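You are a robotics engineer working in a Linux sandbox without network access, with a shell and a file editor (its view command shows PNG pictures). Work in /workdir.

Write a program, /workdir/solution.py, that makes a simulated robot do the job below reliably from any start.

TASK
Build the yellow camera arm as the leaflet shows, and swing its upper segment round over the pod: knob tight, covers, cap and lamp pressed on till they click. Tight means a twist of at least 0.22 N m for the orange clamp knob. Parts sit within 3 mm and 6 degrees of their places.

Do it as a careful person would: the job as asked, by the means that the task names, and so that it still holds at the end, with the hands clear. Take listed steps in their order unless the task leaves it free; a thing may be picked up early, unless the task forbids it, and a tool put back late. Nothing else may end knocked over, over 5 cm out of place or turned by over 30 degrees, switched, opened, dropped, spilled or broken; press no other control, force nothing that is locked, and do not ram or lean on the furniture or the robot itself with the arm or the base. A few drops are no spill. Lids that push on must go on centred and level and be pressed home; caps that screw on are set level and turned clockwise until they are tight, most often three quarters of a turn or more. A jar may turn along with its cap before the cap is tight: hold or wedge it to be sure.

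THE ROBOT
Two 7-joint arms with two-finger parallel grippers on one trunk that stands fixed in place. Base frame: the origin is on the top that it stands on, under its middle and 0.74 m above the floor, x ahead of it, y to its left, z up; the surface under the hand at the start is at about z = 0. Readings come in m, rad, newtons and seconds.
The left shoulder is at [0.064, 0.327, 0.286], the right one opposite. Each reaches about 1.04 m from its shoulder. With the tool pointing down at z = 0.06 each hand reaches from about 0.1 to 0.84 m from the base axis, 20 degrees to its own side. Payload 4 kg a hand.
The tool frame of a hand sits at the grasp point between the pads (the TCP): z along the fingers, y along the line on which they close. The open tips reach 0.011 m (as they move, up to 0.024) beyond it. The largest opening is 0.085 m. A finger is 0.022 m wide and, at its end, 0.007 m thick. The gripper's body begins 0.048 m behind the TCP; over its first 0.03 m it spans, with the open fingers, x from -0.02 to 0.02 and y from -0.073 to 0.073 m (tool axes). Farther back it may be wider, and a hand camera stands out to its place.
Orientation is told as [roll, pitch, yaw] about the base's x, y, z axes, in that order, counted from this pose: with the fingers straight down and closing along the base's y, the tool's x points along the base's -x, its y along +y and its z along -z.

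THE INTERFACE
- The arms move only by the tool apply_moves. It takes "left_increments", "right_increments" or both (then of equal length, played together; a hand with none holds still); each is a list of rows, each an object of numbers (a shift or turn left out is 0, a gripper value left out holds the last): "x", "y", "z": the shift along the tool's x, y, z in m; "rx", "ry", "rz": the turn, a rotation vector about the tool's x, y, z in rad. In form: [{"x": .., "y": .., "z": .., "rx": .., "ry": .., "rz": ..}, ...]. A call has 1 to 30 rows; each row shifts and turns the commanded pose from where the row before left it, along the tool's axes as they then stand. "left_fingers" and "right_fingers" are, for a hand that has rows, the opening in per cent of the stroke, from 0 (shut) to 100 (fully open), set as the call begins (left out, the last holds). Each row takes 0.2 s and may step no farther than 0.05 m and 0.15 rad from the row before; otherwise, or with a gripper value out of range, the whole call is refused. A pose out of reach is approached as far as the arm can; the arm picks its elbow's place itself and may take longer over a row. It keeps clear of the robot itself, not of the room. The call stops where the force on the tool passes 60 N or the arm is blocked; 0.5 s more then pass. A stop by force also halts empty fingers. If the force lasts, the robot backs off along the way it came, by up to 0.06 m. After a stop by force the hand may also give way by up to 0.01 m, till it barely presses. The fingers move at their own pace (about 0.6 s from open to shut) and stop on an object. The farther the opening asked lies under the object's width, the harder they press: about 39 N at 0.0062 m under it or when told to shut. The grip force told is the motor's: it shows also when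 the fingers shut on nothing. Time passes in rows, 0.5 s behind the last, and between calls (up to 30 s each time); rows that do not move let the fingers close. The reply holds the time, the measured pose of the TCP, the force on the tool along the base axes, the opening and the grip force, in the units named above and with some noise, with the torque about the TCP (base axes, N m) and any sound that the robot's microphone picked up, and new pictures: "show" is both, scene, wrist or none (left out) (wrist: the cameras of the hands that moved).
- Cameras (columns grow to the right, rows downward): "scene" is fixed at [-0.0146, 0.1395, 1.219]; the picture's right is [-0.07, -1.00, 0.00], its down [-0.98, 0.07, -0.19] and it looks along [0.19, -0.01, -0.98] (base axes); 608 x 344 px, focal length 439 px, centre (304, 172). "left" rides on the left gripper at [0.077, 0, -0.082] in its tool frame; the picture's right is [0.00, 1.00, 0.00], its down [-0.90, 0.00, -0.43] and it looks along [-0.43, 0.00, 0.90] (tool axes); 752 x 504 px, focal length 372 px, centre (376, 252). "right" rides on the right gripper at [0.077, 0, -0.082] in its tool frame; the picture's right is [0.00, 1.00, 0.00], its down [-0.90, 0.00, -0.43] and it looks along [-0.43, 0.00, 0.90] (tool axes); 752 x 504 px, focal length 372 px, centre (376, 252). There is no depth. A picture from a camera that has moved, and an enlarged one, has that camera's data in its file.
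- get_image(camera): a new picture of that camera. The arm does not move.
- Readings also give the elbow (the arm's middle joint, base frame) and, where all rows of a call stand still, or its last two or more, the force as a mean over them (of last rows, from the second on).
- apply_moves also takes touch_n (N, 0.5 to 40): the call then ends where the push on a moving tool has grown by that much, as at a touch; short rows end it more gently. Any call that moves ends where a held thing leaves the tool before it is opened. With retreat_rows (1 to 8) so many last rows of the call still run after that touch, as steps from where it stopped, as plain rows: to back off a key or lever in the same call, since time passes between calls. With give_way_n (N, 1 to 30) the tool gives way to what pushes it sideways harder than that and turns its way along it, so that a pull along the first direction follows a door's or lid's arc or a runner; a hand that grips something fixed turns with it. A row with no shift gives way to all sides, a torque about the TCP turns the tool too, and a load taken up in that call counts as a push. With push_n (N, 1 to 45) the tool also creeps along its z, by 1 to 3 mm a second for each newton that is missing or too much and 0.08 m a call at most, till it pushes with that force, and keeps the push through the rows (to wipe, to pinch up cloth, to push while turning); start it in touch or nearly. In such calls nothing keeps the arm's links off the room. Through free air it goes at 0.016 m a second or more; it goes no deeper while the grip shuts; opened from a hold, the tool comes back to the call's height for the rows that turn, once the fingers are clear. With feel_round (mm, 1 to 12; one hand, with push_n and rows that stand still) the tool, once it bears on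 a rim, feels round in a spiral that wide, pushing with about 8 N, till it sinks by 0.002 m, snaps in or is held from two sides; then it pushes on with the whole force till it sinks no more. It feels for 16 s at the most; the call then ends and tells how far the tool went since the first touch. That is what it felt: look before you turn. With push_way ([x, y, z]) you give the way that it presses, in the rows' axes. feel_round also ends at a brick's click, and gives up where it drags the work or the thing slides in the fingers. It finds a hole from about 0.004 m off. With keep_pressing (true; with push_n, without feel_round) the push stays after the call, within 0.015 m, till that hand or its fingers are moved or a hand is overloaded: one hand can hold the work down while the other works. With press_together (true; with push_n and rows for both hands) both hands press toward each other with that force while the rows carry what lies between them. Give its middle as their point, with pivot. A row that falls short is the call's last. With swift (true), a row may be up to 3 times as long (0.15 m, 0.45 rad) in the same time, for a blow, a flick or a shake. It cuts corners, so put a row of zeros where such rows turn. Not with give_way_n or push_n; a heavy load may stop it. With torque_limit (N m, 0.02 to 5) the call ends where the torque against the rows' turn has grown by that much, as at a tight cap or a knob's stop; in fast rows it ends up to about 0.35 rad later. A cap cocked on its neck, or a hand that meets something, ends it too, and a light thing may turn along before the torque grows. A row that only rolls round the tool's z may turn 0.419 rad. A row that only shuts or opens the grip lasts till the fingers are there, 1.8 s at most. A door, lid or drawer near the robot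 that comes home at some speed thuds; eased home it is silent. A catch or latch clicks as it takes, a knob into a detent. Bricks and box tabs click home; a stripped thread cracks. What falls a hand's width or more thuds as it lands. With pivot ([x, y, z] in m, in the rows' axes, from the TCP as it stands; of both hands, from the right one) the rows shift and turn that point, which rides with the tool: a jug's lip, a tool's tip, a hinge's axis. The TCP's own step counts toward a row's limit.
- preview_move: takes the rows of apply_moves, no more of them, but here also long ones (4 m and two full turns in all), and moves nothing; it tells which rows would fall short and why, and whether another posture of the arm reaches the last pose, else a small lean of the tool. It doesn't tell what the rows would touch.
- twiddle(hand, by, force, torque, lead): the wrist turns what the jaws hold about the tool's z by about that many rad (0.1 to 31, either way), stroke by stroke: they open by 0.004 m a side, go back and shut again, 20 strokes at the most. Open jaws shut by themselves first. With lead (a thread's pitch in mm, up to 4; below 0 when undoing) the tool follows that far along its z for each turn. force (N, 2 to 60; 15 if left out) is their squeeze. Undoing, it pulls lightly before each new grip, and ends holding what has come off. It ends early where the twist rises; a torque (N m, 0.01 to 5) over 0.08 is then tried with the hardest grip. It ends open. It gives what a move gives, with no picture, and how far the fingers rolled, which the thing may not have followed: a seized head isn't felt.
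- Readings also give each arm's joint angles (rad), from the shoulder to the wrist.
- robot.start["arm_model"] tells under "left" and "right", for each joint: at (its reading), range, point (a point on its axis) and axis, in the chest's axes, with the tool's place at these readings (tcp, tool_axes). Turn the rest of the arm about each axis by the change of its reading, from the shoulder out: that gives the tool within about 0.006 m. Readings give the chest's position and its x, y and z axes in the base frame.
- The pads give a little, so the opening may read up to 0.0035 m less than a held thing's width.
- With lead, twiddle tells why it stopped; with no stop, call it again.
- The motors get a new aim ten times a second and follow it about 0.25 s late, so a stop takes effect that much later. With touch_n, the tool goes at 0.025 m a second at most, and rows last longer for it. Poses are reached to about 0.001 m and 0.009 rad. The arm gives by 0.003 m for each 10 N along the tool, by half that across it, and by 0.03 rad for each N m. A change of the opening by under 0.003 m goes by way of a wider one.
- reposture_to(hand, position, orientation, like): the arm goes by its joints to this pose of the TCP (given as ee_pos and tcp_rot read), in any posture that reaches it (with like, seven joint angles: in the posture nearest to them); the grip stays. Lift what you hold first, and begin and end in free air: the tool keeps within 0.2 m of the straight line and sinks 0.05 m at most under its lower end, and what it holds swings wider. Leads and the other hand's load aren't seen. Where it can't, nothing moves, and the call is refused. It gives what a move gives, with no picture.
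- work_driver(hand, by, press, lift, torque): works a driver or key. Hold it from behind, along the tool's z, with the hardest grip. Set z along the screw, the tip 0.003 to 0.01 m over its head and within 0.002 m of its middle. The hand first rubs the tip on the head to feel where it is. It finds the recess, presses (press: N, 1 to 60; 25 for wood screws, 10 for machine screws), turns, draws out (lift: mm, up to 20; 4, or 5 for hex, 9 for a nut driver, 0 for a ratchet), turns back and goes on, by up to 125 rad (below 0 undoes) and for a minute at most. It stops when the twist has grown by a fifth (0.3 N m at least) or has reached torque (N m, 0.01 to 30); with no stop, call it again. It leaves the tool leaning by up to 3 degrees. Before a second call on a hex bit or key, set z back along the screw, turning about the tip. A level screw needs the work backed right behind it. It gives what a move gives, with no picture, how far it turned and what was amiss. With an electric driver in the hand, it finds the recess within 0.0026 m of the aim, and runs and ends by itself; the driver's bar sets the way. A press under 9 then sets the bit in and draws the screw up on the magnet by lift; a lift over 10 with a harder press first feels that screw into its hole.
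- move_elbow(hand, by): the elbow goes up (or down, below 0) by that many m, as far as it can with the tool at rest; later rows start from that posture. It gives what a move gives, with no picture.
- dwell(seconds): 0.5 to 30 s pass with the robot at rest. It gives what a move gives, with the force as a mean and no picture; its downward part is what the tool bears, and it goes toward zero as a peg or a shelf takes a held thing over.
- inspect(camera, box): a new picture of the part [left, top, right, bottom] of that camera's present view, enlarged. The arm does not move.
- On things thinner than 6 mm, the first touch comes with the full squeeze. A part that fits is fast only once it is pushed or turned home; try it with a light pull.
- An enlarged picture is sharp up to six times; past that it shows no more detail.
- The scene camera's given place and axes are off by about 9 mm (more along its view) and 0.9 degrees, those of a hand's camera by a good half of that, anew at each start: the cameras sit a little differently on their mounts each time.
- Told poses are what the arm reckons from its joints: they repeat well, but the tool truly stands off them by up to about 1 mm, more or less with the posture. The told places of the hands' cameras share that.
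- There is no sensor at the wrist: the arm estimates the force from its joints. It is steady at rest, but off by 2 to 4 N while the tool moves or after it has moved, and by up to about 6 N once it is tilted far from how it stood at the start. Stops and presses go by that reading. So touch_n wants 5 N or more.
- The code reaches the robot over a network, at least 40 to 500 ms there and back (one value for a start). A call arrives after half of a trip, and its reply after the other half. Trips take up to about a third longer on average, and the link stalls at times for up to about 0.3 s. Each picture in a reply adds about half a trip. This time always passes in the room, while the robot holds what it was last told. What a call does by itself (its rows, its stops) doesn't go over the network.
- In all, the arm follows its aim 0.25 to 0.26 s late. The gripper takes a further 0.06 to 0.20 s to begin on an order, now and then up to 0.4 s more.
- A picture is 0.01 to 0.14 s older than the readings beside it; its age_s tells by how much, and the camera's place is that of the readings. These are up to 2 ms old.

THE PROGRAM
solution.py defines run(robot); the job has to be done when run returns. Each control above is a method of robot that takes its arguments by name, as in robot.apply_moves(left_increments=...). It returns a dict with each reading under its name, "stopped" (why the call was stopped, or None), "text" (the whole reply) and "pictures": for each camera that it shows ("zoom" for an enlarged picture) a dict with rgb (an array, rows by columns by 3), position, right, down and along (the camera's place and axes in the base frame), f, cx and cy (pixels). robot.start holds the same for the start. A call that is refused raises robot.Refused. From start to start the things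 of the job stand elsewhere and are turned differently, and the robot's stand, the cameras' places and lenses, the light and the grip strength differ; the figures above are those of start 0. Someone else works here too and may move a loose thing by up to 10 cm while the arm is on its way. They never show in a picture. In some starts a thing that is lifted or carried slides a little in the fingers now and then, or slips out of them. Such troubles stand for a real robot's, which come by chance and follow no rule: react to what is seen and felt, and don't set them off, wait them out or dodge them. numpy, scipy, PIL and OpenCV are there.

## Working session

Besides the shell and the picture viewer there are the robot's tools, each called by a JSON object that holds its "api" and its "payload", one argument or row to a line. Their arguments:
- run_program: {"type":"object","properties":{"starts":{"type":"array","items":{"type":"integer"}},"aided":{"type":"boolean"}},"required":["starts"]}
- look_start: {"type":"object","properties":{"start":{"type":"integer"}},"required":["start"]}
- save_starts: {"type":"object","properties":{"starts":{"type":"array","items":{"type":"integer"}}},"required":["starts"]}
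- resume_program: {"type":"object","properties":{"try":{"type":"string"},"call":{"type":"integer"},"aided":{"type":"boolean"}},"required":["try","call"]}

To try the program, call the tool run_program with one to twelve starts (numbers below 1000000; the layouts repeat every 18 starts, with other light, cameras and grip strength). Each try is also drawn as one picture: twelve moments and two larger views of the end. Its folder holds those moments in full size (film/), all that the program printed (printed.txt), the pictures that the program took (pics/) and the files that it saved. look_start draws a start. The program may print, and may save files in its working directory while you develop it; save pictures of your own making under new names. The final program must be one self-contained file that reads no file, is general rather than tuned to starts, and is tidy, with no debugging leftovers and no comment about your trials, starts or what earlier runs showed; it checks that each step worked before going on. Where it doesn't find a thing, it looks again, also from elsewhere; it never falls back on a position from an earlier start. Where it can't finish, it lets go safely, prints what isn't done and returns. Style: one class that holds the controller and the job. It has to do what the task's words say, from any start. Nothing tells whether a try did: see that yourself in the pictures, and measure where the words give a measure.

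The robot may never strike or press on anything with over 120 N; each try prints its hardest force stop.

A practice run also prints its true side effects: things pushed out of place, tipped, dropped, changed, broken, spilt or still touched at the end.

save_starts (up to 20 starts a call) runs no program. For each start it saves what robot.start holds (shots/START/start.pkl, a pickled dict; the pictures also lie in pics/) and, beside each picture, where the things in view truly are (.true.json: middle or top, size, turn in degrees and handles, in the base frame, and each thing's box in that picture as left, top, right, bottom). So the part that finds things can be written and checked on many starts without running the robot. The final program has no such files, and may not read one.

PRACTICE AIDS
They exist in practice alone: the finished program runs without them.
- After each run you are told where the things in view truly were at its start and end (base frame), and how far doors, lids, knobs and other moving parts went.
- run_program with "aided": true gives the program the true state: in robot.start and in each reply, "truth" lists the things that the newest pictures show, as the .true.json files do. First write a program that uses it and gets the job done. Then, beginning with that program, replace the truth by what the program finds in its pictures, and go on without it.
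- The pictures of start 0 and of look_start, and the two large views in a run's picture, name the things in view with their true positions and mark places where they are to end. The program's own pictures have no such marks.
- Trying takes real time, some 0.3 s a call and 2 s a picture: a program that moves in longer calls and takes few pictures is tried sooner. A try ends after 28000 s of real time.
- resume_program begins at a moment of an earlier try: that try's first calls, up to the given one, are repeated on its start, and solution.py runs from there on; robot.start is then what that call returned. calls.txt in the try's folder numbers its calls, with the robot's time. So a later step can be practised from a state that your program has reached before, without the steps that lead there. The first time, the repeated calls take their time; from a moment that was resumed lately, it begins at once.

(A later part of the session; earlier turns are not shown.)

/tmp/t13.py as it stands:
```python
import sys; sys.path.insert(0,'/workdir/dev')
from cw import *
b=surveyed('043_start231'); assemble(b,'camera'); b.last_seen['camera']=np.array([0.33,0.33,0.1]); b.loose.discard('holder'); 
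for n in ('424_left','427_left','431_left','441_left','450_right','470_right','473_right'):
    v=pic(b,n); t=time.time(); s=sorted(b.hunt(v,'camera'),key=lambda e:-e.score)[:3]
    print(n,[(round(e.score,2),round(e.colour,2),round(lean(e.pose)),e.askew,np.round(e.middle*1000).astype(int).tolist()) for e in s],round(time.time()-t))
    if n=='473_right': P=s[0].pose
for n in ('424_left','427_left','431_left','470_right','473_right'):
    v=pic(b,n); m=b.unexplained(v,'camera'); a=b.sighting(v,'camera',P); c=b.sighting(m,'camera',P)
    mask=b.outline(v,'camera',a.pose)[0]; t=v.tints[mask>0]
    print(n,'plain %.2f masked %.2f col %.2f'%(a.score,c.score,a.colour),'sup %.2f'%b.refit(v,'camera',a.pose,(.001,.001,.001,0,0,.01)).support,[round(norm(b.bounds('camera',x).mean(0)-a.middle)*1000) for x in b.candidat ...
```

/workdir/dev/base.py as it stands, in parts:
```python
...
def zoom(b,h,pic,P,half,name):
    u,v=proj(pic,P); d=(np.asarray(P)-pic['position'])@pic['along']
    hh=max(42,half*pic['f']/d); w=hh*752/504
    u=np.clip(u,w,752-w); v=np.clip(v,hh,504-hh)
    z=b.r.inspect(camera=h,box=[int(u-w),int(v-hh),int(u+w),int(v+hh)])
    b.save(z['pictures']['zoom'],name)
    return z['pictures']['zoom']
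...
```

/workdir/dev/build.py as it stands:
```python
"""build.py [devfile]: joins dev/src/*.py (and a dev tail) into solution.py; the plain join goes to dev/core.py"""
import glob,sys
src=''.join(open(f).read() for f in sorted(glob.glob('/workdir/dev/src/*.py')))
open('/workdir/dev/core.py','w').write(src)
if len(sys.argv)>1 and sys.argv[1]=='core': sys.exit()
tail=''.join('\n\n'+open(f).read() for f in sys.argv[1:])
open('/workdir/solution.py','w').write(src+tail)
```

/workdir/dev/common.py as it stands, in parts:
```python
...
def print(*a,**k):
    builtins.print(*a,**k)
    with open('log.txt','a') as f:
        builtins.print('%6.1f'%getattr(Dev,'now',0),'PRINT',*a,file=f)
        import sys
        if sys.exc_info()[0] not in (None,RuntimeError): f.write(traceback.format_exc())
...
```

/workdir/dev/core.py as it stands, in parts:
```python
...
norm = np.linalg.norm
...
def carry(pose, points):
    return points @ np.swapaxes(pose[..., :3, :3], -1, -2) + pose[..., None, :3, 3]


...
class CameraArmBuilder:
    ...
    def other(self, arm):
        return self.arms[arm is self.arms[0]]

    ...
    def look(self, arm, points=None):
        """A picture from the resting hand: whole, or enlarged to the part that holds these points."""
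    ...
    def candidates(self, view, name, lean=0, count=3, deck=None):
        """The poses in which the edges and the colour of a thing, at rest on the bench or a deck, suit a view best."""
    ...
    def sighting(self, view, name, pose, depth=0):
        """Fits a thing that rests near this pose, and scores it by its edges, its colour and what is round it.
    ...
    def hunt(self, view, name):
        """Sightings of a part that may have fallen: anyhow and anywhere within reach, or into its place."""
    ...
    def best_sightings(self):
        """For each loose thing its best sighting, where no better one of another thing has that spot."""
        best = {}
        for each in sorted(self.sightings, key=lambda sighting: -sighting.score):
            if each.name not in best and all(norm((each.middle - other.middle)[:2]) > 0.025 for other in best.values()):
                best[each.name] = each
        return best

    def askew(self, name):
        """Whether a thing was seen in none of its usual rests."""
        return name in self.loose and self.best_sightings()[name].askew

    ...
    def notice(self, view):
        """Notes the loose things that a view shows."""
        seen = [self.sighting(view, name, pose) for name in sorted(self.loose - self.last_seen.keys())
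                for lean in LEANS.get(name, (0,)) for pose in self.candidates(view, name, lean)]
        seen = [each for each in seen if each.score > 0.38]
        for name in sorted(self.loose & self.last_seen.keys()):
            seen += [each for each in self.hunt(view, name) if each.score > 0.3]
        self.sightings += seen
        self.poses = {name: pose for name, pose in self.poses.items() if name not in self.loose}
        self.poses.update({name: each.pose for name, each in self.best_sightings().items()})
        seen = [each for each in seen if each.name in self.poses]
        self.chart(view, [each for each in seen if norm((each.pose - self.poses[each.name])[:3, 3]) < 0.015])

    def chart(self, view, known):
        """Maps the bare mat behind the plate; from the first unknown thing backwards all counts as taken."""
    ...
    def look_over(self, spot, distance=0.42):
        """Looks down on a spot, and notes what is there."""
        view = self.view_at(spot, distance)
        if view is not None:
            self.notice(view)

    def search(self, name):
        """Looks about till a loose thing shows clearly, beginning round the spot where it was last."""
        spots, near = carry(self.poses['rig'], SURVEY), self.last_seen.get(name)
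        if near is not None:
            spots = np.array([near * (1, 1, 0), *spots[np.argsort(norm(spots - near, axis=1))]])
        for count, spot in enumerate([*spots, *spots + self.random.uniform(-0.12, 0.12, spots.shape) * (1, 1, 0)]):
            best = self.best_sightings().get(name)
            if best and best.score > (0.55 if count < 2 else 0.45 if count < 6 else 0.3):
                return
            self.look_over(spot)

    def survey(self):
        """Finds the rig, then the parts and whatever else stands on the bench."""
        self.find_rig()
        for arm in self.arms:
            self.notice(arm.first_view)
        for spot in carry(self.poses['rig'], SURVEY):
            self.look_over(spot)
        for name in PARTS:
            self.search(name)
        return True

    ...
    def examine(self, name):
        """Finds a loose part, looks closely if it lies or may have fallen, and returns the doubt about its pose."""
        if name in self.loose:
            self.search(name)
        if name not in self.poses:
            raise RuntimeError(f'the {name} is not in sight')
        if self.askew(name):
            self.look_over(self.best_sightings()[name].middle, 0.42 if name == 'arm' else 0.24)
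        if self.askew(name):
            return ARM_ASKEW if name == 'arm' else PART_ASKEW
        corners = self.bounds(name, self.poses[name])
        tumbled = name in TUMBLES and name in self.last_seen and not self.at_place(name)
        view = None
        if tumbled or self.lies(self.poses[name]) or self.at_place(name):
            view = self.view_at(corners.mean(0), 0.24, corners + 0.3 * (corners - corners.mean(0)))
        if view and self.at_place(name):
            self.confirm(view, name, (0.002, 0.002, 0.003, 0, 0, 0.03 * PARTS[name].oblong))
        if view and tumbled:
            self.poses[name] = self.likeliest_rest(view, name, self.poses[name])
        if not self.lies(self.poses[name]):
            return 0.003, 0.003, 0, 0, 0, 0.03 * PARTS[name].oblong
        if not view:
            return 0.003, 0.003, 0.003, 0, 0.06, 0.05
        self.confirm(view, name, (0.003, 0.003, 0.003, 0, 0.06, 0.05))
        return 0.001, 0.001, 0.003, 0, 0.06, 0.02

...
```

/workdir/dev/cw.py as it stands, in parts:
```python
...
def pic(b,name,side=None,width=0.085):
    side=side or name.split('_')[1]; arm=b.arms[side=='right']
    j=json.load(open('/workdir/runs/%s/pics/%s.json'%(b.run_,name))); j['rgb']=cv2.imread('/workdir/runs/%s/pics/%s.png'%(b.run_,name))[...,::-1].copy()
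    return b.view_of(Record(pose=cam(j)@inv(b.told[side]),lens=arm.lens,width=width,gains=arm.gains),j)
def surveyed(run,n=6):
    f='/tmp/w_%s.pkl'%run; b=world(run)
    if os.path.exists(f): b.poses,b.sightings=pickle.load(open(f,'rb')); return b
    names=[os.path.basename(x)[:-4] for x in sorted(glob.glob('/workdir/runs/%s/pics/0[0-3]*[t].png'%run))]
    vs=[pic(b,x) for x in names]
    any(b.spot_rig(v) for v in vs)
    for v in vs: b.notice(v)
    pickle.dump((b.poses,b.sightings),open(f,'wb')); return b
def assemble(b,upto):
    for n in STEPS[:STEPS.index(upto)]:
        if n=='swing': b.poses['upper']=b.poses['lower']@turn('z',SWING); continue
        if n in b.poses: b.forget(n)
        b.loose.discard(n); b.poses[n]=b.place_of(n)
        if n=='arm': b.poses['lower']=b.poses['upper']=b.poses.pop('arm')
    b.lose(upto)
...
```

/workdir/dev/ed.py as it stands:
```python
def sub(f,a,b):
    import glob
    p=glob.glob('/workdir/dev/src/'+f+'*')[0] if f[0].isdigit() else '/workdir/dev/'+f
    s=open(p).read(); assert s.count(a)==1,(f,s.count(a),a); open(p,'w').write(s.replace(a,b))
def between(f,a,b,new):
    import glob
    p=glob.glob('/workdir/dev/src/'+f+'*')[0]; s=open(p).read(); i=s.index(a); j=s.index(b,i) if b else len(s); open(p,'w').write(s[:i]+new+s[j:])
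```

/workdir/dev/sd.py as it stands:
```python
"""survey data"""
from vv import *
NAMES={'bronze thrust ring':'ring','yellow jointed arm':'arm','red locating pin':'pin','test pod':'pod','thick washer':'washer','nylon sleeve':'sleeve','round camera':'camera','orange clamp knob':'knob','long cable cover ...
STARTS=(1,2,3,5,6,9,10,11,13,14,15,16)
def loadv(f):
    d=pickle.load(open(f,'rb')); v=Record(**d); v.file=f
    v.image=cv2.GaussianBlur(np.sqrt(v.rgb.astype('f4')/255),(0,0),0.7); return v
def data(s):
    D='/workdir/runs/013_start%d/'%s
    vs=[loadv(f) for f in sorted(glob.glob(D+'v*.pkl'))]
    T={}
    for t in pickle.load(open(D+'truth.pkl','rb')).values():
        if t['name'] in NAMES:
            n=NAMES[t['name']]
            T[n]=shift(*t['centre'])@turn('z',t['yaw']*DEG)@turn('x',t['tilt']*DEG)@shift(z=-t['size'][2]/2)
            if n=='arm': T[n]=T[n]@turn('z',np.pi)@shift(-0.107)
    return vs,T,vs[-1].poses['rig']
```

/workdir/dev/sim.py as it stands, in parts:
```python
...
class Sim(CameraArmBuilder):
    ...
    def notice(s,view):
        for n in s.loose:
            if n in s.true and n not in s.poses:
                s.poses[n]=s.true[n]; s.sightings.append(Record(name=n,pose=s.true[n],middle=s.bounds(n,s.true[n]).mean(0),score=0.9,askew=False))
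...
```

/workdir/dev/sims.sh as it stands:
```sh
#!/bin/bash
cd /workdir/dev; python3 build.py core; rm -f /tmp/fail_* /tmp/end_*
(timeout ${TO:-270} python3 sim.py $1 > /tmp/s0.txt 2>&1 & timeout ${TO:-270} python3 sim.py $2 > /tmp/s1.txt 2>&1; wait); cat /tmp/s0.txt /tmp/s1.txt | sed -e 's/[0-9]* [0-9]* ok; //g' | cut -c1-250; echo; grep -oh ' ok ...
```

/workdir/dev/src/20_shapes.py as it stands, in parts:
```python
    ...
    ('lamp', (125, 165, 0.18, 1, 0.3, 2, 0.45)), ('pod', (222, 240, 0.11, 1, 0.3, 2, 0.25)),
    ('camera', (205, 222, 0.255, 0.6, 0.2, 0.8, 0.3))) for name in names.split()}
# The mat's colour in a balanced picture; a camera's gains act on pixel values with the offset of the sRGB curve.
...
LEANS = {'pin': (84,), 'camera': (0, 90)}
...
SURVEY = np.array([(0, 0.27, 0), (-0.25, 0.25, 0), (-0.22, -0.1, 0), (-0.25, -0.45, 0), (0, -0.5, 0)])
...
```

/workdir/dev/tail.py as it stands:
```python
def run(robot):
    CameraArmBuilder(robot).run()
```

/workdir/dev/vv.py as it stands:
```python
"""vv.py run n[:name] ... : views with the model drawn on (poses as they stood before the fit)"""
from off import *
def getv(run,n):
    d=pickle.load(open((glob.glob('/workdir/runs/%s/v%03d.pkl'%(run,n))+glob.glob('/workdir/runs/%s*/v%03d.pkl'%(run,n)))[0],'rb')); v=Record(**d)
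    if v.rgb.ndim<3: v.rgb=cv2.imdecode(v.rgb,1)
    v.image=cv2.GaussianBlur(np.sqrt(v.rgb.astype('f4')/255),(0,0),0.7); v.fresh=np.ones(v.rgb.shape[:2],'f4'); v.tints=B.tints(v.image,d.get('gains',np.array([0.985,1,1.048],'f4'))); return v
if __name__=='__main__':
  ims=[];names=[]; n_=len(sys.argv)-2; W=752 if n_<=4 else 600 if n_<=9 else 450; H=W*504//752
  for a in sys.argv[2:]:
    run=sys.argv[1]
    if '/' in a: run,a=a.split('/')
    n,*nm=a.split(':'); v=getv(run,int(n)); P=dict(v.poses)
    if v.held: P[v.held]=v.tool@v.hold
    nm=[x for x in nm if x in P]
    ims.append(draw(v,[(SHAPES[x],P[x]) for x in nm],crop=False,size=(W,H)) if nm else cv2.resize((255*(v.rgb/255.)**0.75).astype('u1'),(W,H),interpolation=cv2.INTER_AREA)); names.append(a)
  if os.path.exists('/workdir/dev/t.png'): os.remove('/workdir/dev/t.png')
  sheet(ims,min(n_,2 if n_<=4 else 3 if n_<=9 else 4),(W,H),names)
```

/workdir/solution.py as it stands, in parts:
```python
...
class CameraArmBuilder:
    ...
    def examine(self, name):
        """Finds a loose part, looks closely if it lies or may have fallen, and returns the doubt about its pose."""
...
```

```bash
cd /workdir/dev; cat > /tmp/e5.py <<'EOF'
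import sys; sys.path.insert(0,'/workdir/dev')
from ed import *
sub('20',"('camera', (205, 222, 0.255, 0.6, 0.2, 0.8, 0.3))","('camera', (207, 223, 0.23, 0.6, 0.2, 0.8, 0.3))")
between('50',"    def search(self, name):","    def survey(self):",'''    def look_closely(self, sighting):
        self.look_over(sighting.middle, 0.42 if sighting.name == 'arm' else 0.24)

    def certainty(self, name):
        best = self.best_sightings()
        return best[name].score if name in best else 0

    def search(self, name):
        """Looks about for a loose thing, first round the spot where it was last; returns whether it shows well enough.

        Whatever might be that thing gets a close look. The longer the search, the less is asked of a sighting.
        """
        spots, near, checked = carry(self.poses['rig'], SURVEY), self.last_seen.get(name), []
        if near is not None:
            spots = np.array([near * (1, 1, 0), *spots[np.argsort(norm(spots - near, axis=1))]])
        for count, spot in enumerate([*spots, *spots + self.random.uniform(-0.12, 0.12, spots.shape) * (1, 1, 0)]):
            if self.certainty(name) > (0.55 if count < 2 else 0.45 if count < 6 else 0.35):
                break
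            self.look_over(spot)
            hints = [each for each in self.sightings
                     if each.name == name and all(norm(each.middle - other.middle) > 0.05 for other in checked)]
            if hints and self.certainty(name) <= 0.55:
                checked.append(max(hints, key=lambda sighting: sighting.score))
                self.look_closely(checked[-1])
        return self.certainty(name) > 0.3

''')
sub('50',"if each.score > 0.3]","if each.score > 0.2]")
sub('60',"""        if name in self.loose:
            self.search(name)
        if name not in self.poses:
            raise RuntimeError(f'the {name} is not in sight')
        if self.askew(name):
            self.look_over(self.best_sightings()[name].middle, 0.42 if name == 'arm' else 0.24)
""","""        if name in self.loose and not self.search(name):
            raise RuntimeError(f'the {name} is not in sight')
        if self.askew(name):
            self.look_closely(self.best_sightings()[name])
""")
EOF
python3 /tmp/e5.py; python3 build.py core; awk 'length>120{print FILENAME": "FNR": "length}' src/*; python3 /tmp/t13.py | sed 's/np.float64//g' | cut -c1-200; grep -n "def examine" -A8 src/60*
```

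```text
424_left [((0.41), 0.88, 87, True, [318, 311, 23]), ((0.4), 0.89, 88, True, [318, 311, 23]), ((0.4), 0.89, 88, True, [318, 311, 23])] 9
427_left [((0.55), 1, 90, True, [321, 314, 19]), ((0.55), 1, 89, True, [321, 312, 23]), ((0.42), 1, 167, True, [317, 291, 49])] 6
431_left [((0.26), 0.75, 90, False, [317, 309, 25]), ((0.18), 0.75, 90, True, [317, 309, 24]), ((0.14), 0.8, 11, True, [311, 320, 49])] 3
441_left [((0.28), 1, 0, False, [630, -249, 44]), ((0.27), 1, 23, True, [643, -251, 45]), ((0.24), 0.95, 0, False, [633, -237, 44])] 5
450_right [((0.0), 0.0, 0, False, [347, 41, 152]), ((0.0), 0.0, 0, False, [347, 41, 160]), ((0.0), 0.0, 0, False, [347, 41, 168])] 1
470_right [((0.58), 1, 90, True, [320, 312, 25]), ((0.51), 1, 89, True, [323, 273, 25]), ((0.49), 1, 90, False, [320, 312, 26])] 11
473_right [((0.62), 1, 89, True, [318, 310, 27]), ((0.62), 1, 90, True, [318, 311, 26]), ((0.62), 1, 90, True, [318, 311, 26])] 13
424_left plain 0.50 masked 0.32 col 0.87 sup 0.76 [7, 15, 45] [[58.25, 212.07, 217.84], [0.03, 0.13, 0.23], [0.36, 0.45, 0.54]]
427_left plain 0.59 masked 0.37 col 1.00 sup 0.78 [9, 412, 20, 412, 442] [[61.78, 213.64, 218.64], [0.03, 0.13, 0.25], [0.34, 0.43, 0.53]]
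431_left plain 0.29 masked 0.23 col 0.74 sup 0.74 [11] [[52.84, 212.09, 219.55], [0.03, 0.1, 0.23], [0.34, 0.39, 0.5]]
470_right plain 0.65 masked 0.48 col 1.00 sup 0.87 [10, 406, 416, 38, 19] [[136.64, 213.72, 216.64], [0.03, 0.11, 0.27], [0.33, 0.4, 0.52]]
473_right plain 0.69 masked 0.58 col 1.00 sup 0.91 [8, 30, 45, 14] [[72.92, 212.71, 216.03], [0.02, 0.11, 0.3], [0.33, 0.42, 0.54]]
194:    def examine(self, name):
195-        """Finds a loose part, looks closely if it lies or may have fallen, and returns the doubt about its pose."""
196-        if name in self.loose and not self.search(name):
197-            raise RuntimeError(f'the {name} is not in sight')
198-        if self.askew(name):
199-            self.look_closely(self.best_sightings()[name])
200-        if self.askew(name):
201-            return ARM_ASKEW if name == 'arm' else PART_ASKEW
202-        corners = self.bounds(name, self.poses[name])
```

```bash
cd /workdir/dev; python3 - <<'EOF'
from ed import *
between('50',"    def notice(self, view):","    def chart(",'''    def notice(self, view):
        """Notes the loose things that a view shows."""
        untouched = [self.sighting(view, name, pose) for name in sorted(self.loose - self.last_seen.keys())
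                     for lean in LEANS.get(name, (0,)) for pose in self.candidates(view, name, lean)]
        untouched = [each for each in untouched if each.score > 0.38]
        self.sightings += untouched
        for name in sorted(self.loose & self.last_seen.keys()):
            self.sightings += [each for each in self.hunt(view, name) if each.score > 0.2]
        self.poses = {name: pose for name, pose in self.poses.items() if name not in self.loose}
        self.poses.update({name: each.pose for name, each in self.best_sightings().items()})
        self.chart(view, [each for each in untouched
                          if each.name in self.poses and norm((each.pose - self.poses[each.name])[:3, 3]) < 0.015])

''')
EOF
python3 build.py core; awk 'length>120{print FILENAME": "FNR": "length}' src/*; grep -n "def \|Builder" sim.py | head -30; (TO=200 ./sims.sh "0" "9") 2>&1 | tail; python3 - <<'EOF'
import cv2,numpy as np
ims=[cv2.imread('/workdir/runs/043_start%d/film.png'%s)[600:,:640] for s in (224,229,228,231)]
cv2.imwrite('/workdir/dev/t.png',np.vstack([np.hstack(ims[:2]),np.hstack(ims[2:])]))
EOF
```

```text
7:    def __init__(s,i):
9:    def reply(s,**k):
11:    def setq(s,arm,q):
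15:    def apply_moves(s,**k):
30:    def reposture_to(s,hand,position,orientation,like):
32:    def dwell(s,**k): return s.reply()
33:    def twiddle(s,hand,by,**k):
36:class Sim(CameraArmBuilder):
38:    def log(s,*a): pass
39:    def look(s,arm,points=None): return Record(pose=arm.pose@arm.lens)
40:    def refit(s,view,name,pose,spread,frame=None,within=1):
42:    def notice(s,view):
46:    def scatter(s,name,around,radius):
59:    def examine(s,name):
63:    def likeliest_rest(s,view,name,pose): return pose
64:    def fetch(s,name,spread):
68:    def let_go(s,arm,*then):
75:    def travel(s,arm,goal):
81:def job(i,seed,pm):
1 9 ok 656s {'long: no free way for the left arm.': 2} []

24
```

View /workdir/dev/t.png

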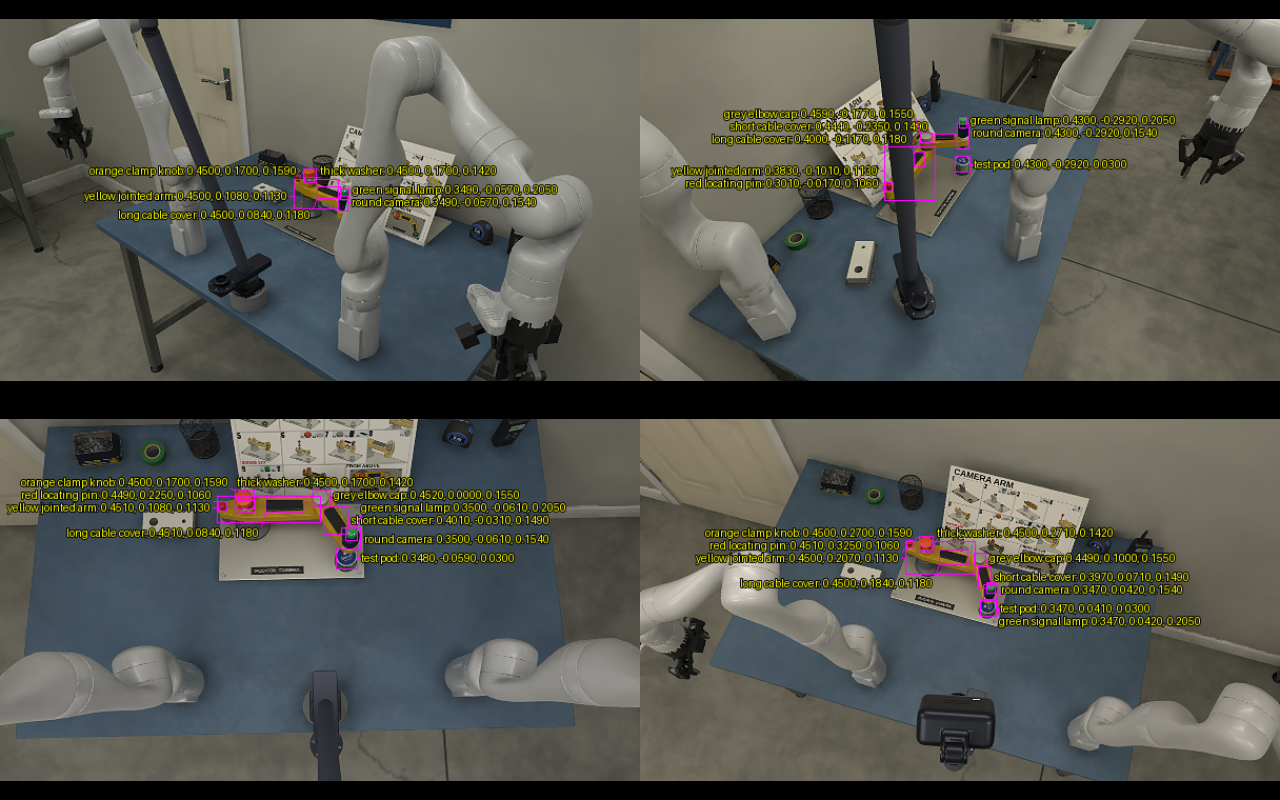

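```bash
cd /workdir/dev; cat > /tmp/t15.py <<'EOF'
import sys; sys.path.insert(0,'/workdir/dev')
from cw import *
b=surveyed('043_start231'); assemble(b,'camera'); b.last_seen['camera']=np.array([0.33,0.33,0.1]); b.loose.discard('holder')
seq=iter(('441_left','450_right','424_left','473_right','473_right','473_right'))
def va(p,d,points=None):
    n=next(seq); print('view',n,np.round(p,3),d); return pic(b,n)
b.view_at=va
print(b.examine('camera'),b.certainty('camera'))
EOF
python3 /tmp/t15.py; python3 build.py tail.py; rm -rf /tmp/src_044; cp -r src /tmp/src_044; cp ../solution.py /tmp/solution_044.py
python3 - <<'EOF'
import cv2,numpy as np,glob
ims=[]
for s in (224,229):
    fs=sorted(glob.glob('/workdir/runs/043_start%d/pics/*zoom.png'%s))
    ims+=[cv2.resize(cv2.imread(f),(250,168)) for f in fs[-24:-12]]
cv2.imwrite('/workdir/dev/t.png',np.vstack([np.hstack(ims[i:i+6]) for i in range(0,24,6)]))
EOF
```

```text
view 441_left [0.33 0.33 0.  ] 0.42
view 450_right [ 0.63 -0.25  0.04] 0.24
view 424_left [0.23 0.17 0.  ] 0.42
view 473_right [0.32 0.31 0.02] 0.24
view 473_right [0.32 0.31 0.03] 0.24
[0.  0.  0.  0.1 0.1 0.1] 0.6172229245305062
```

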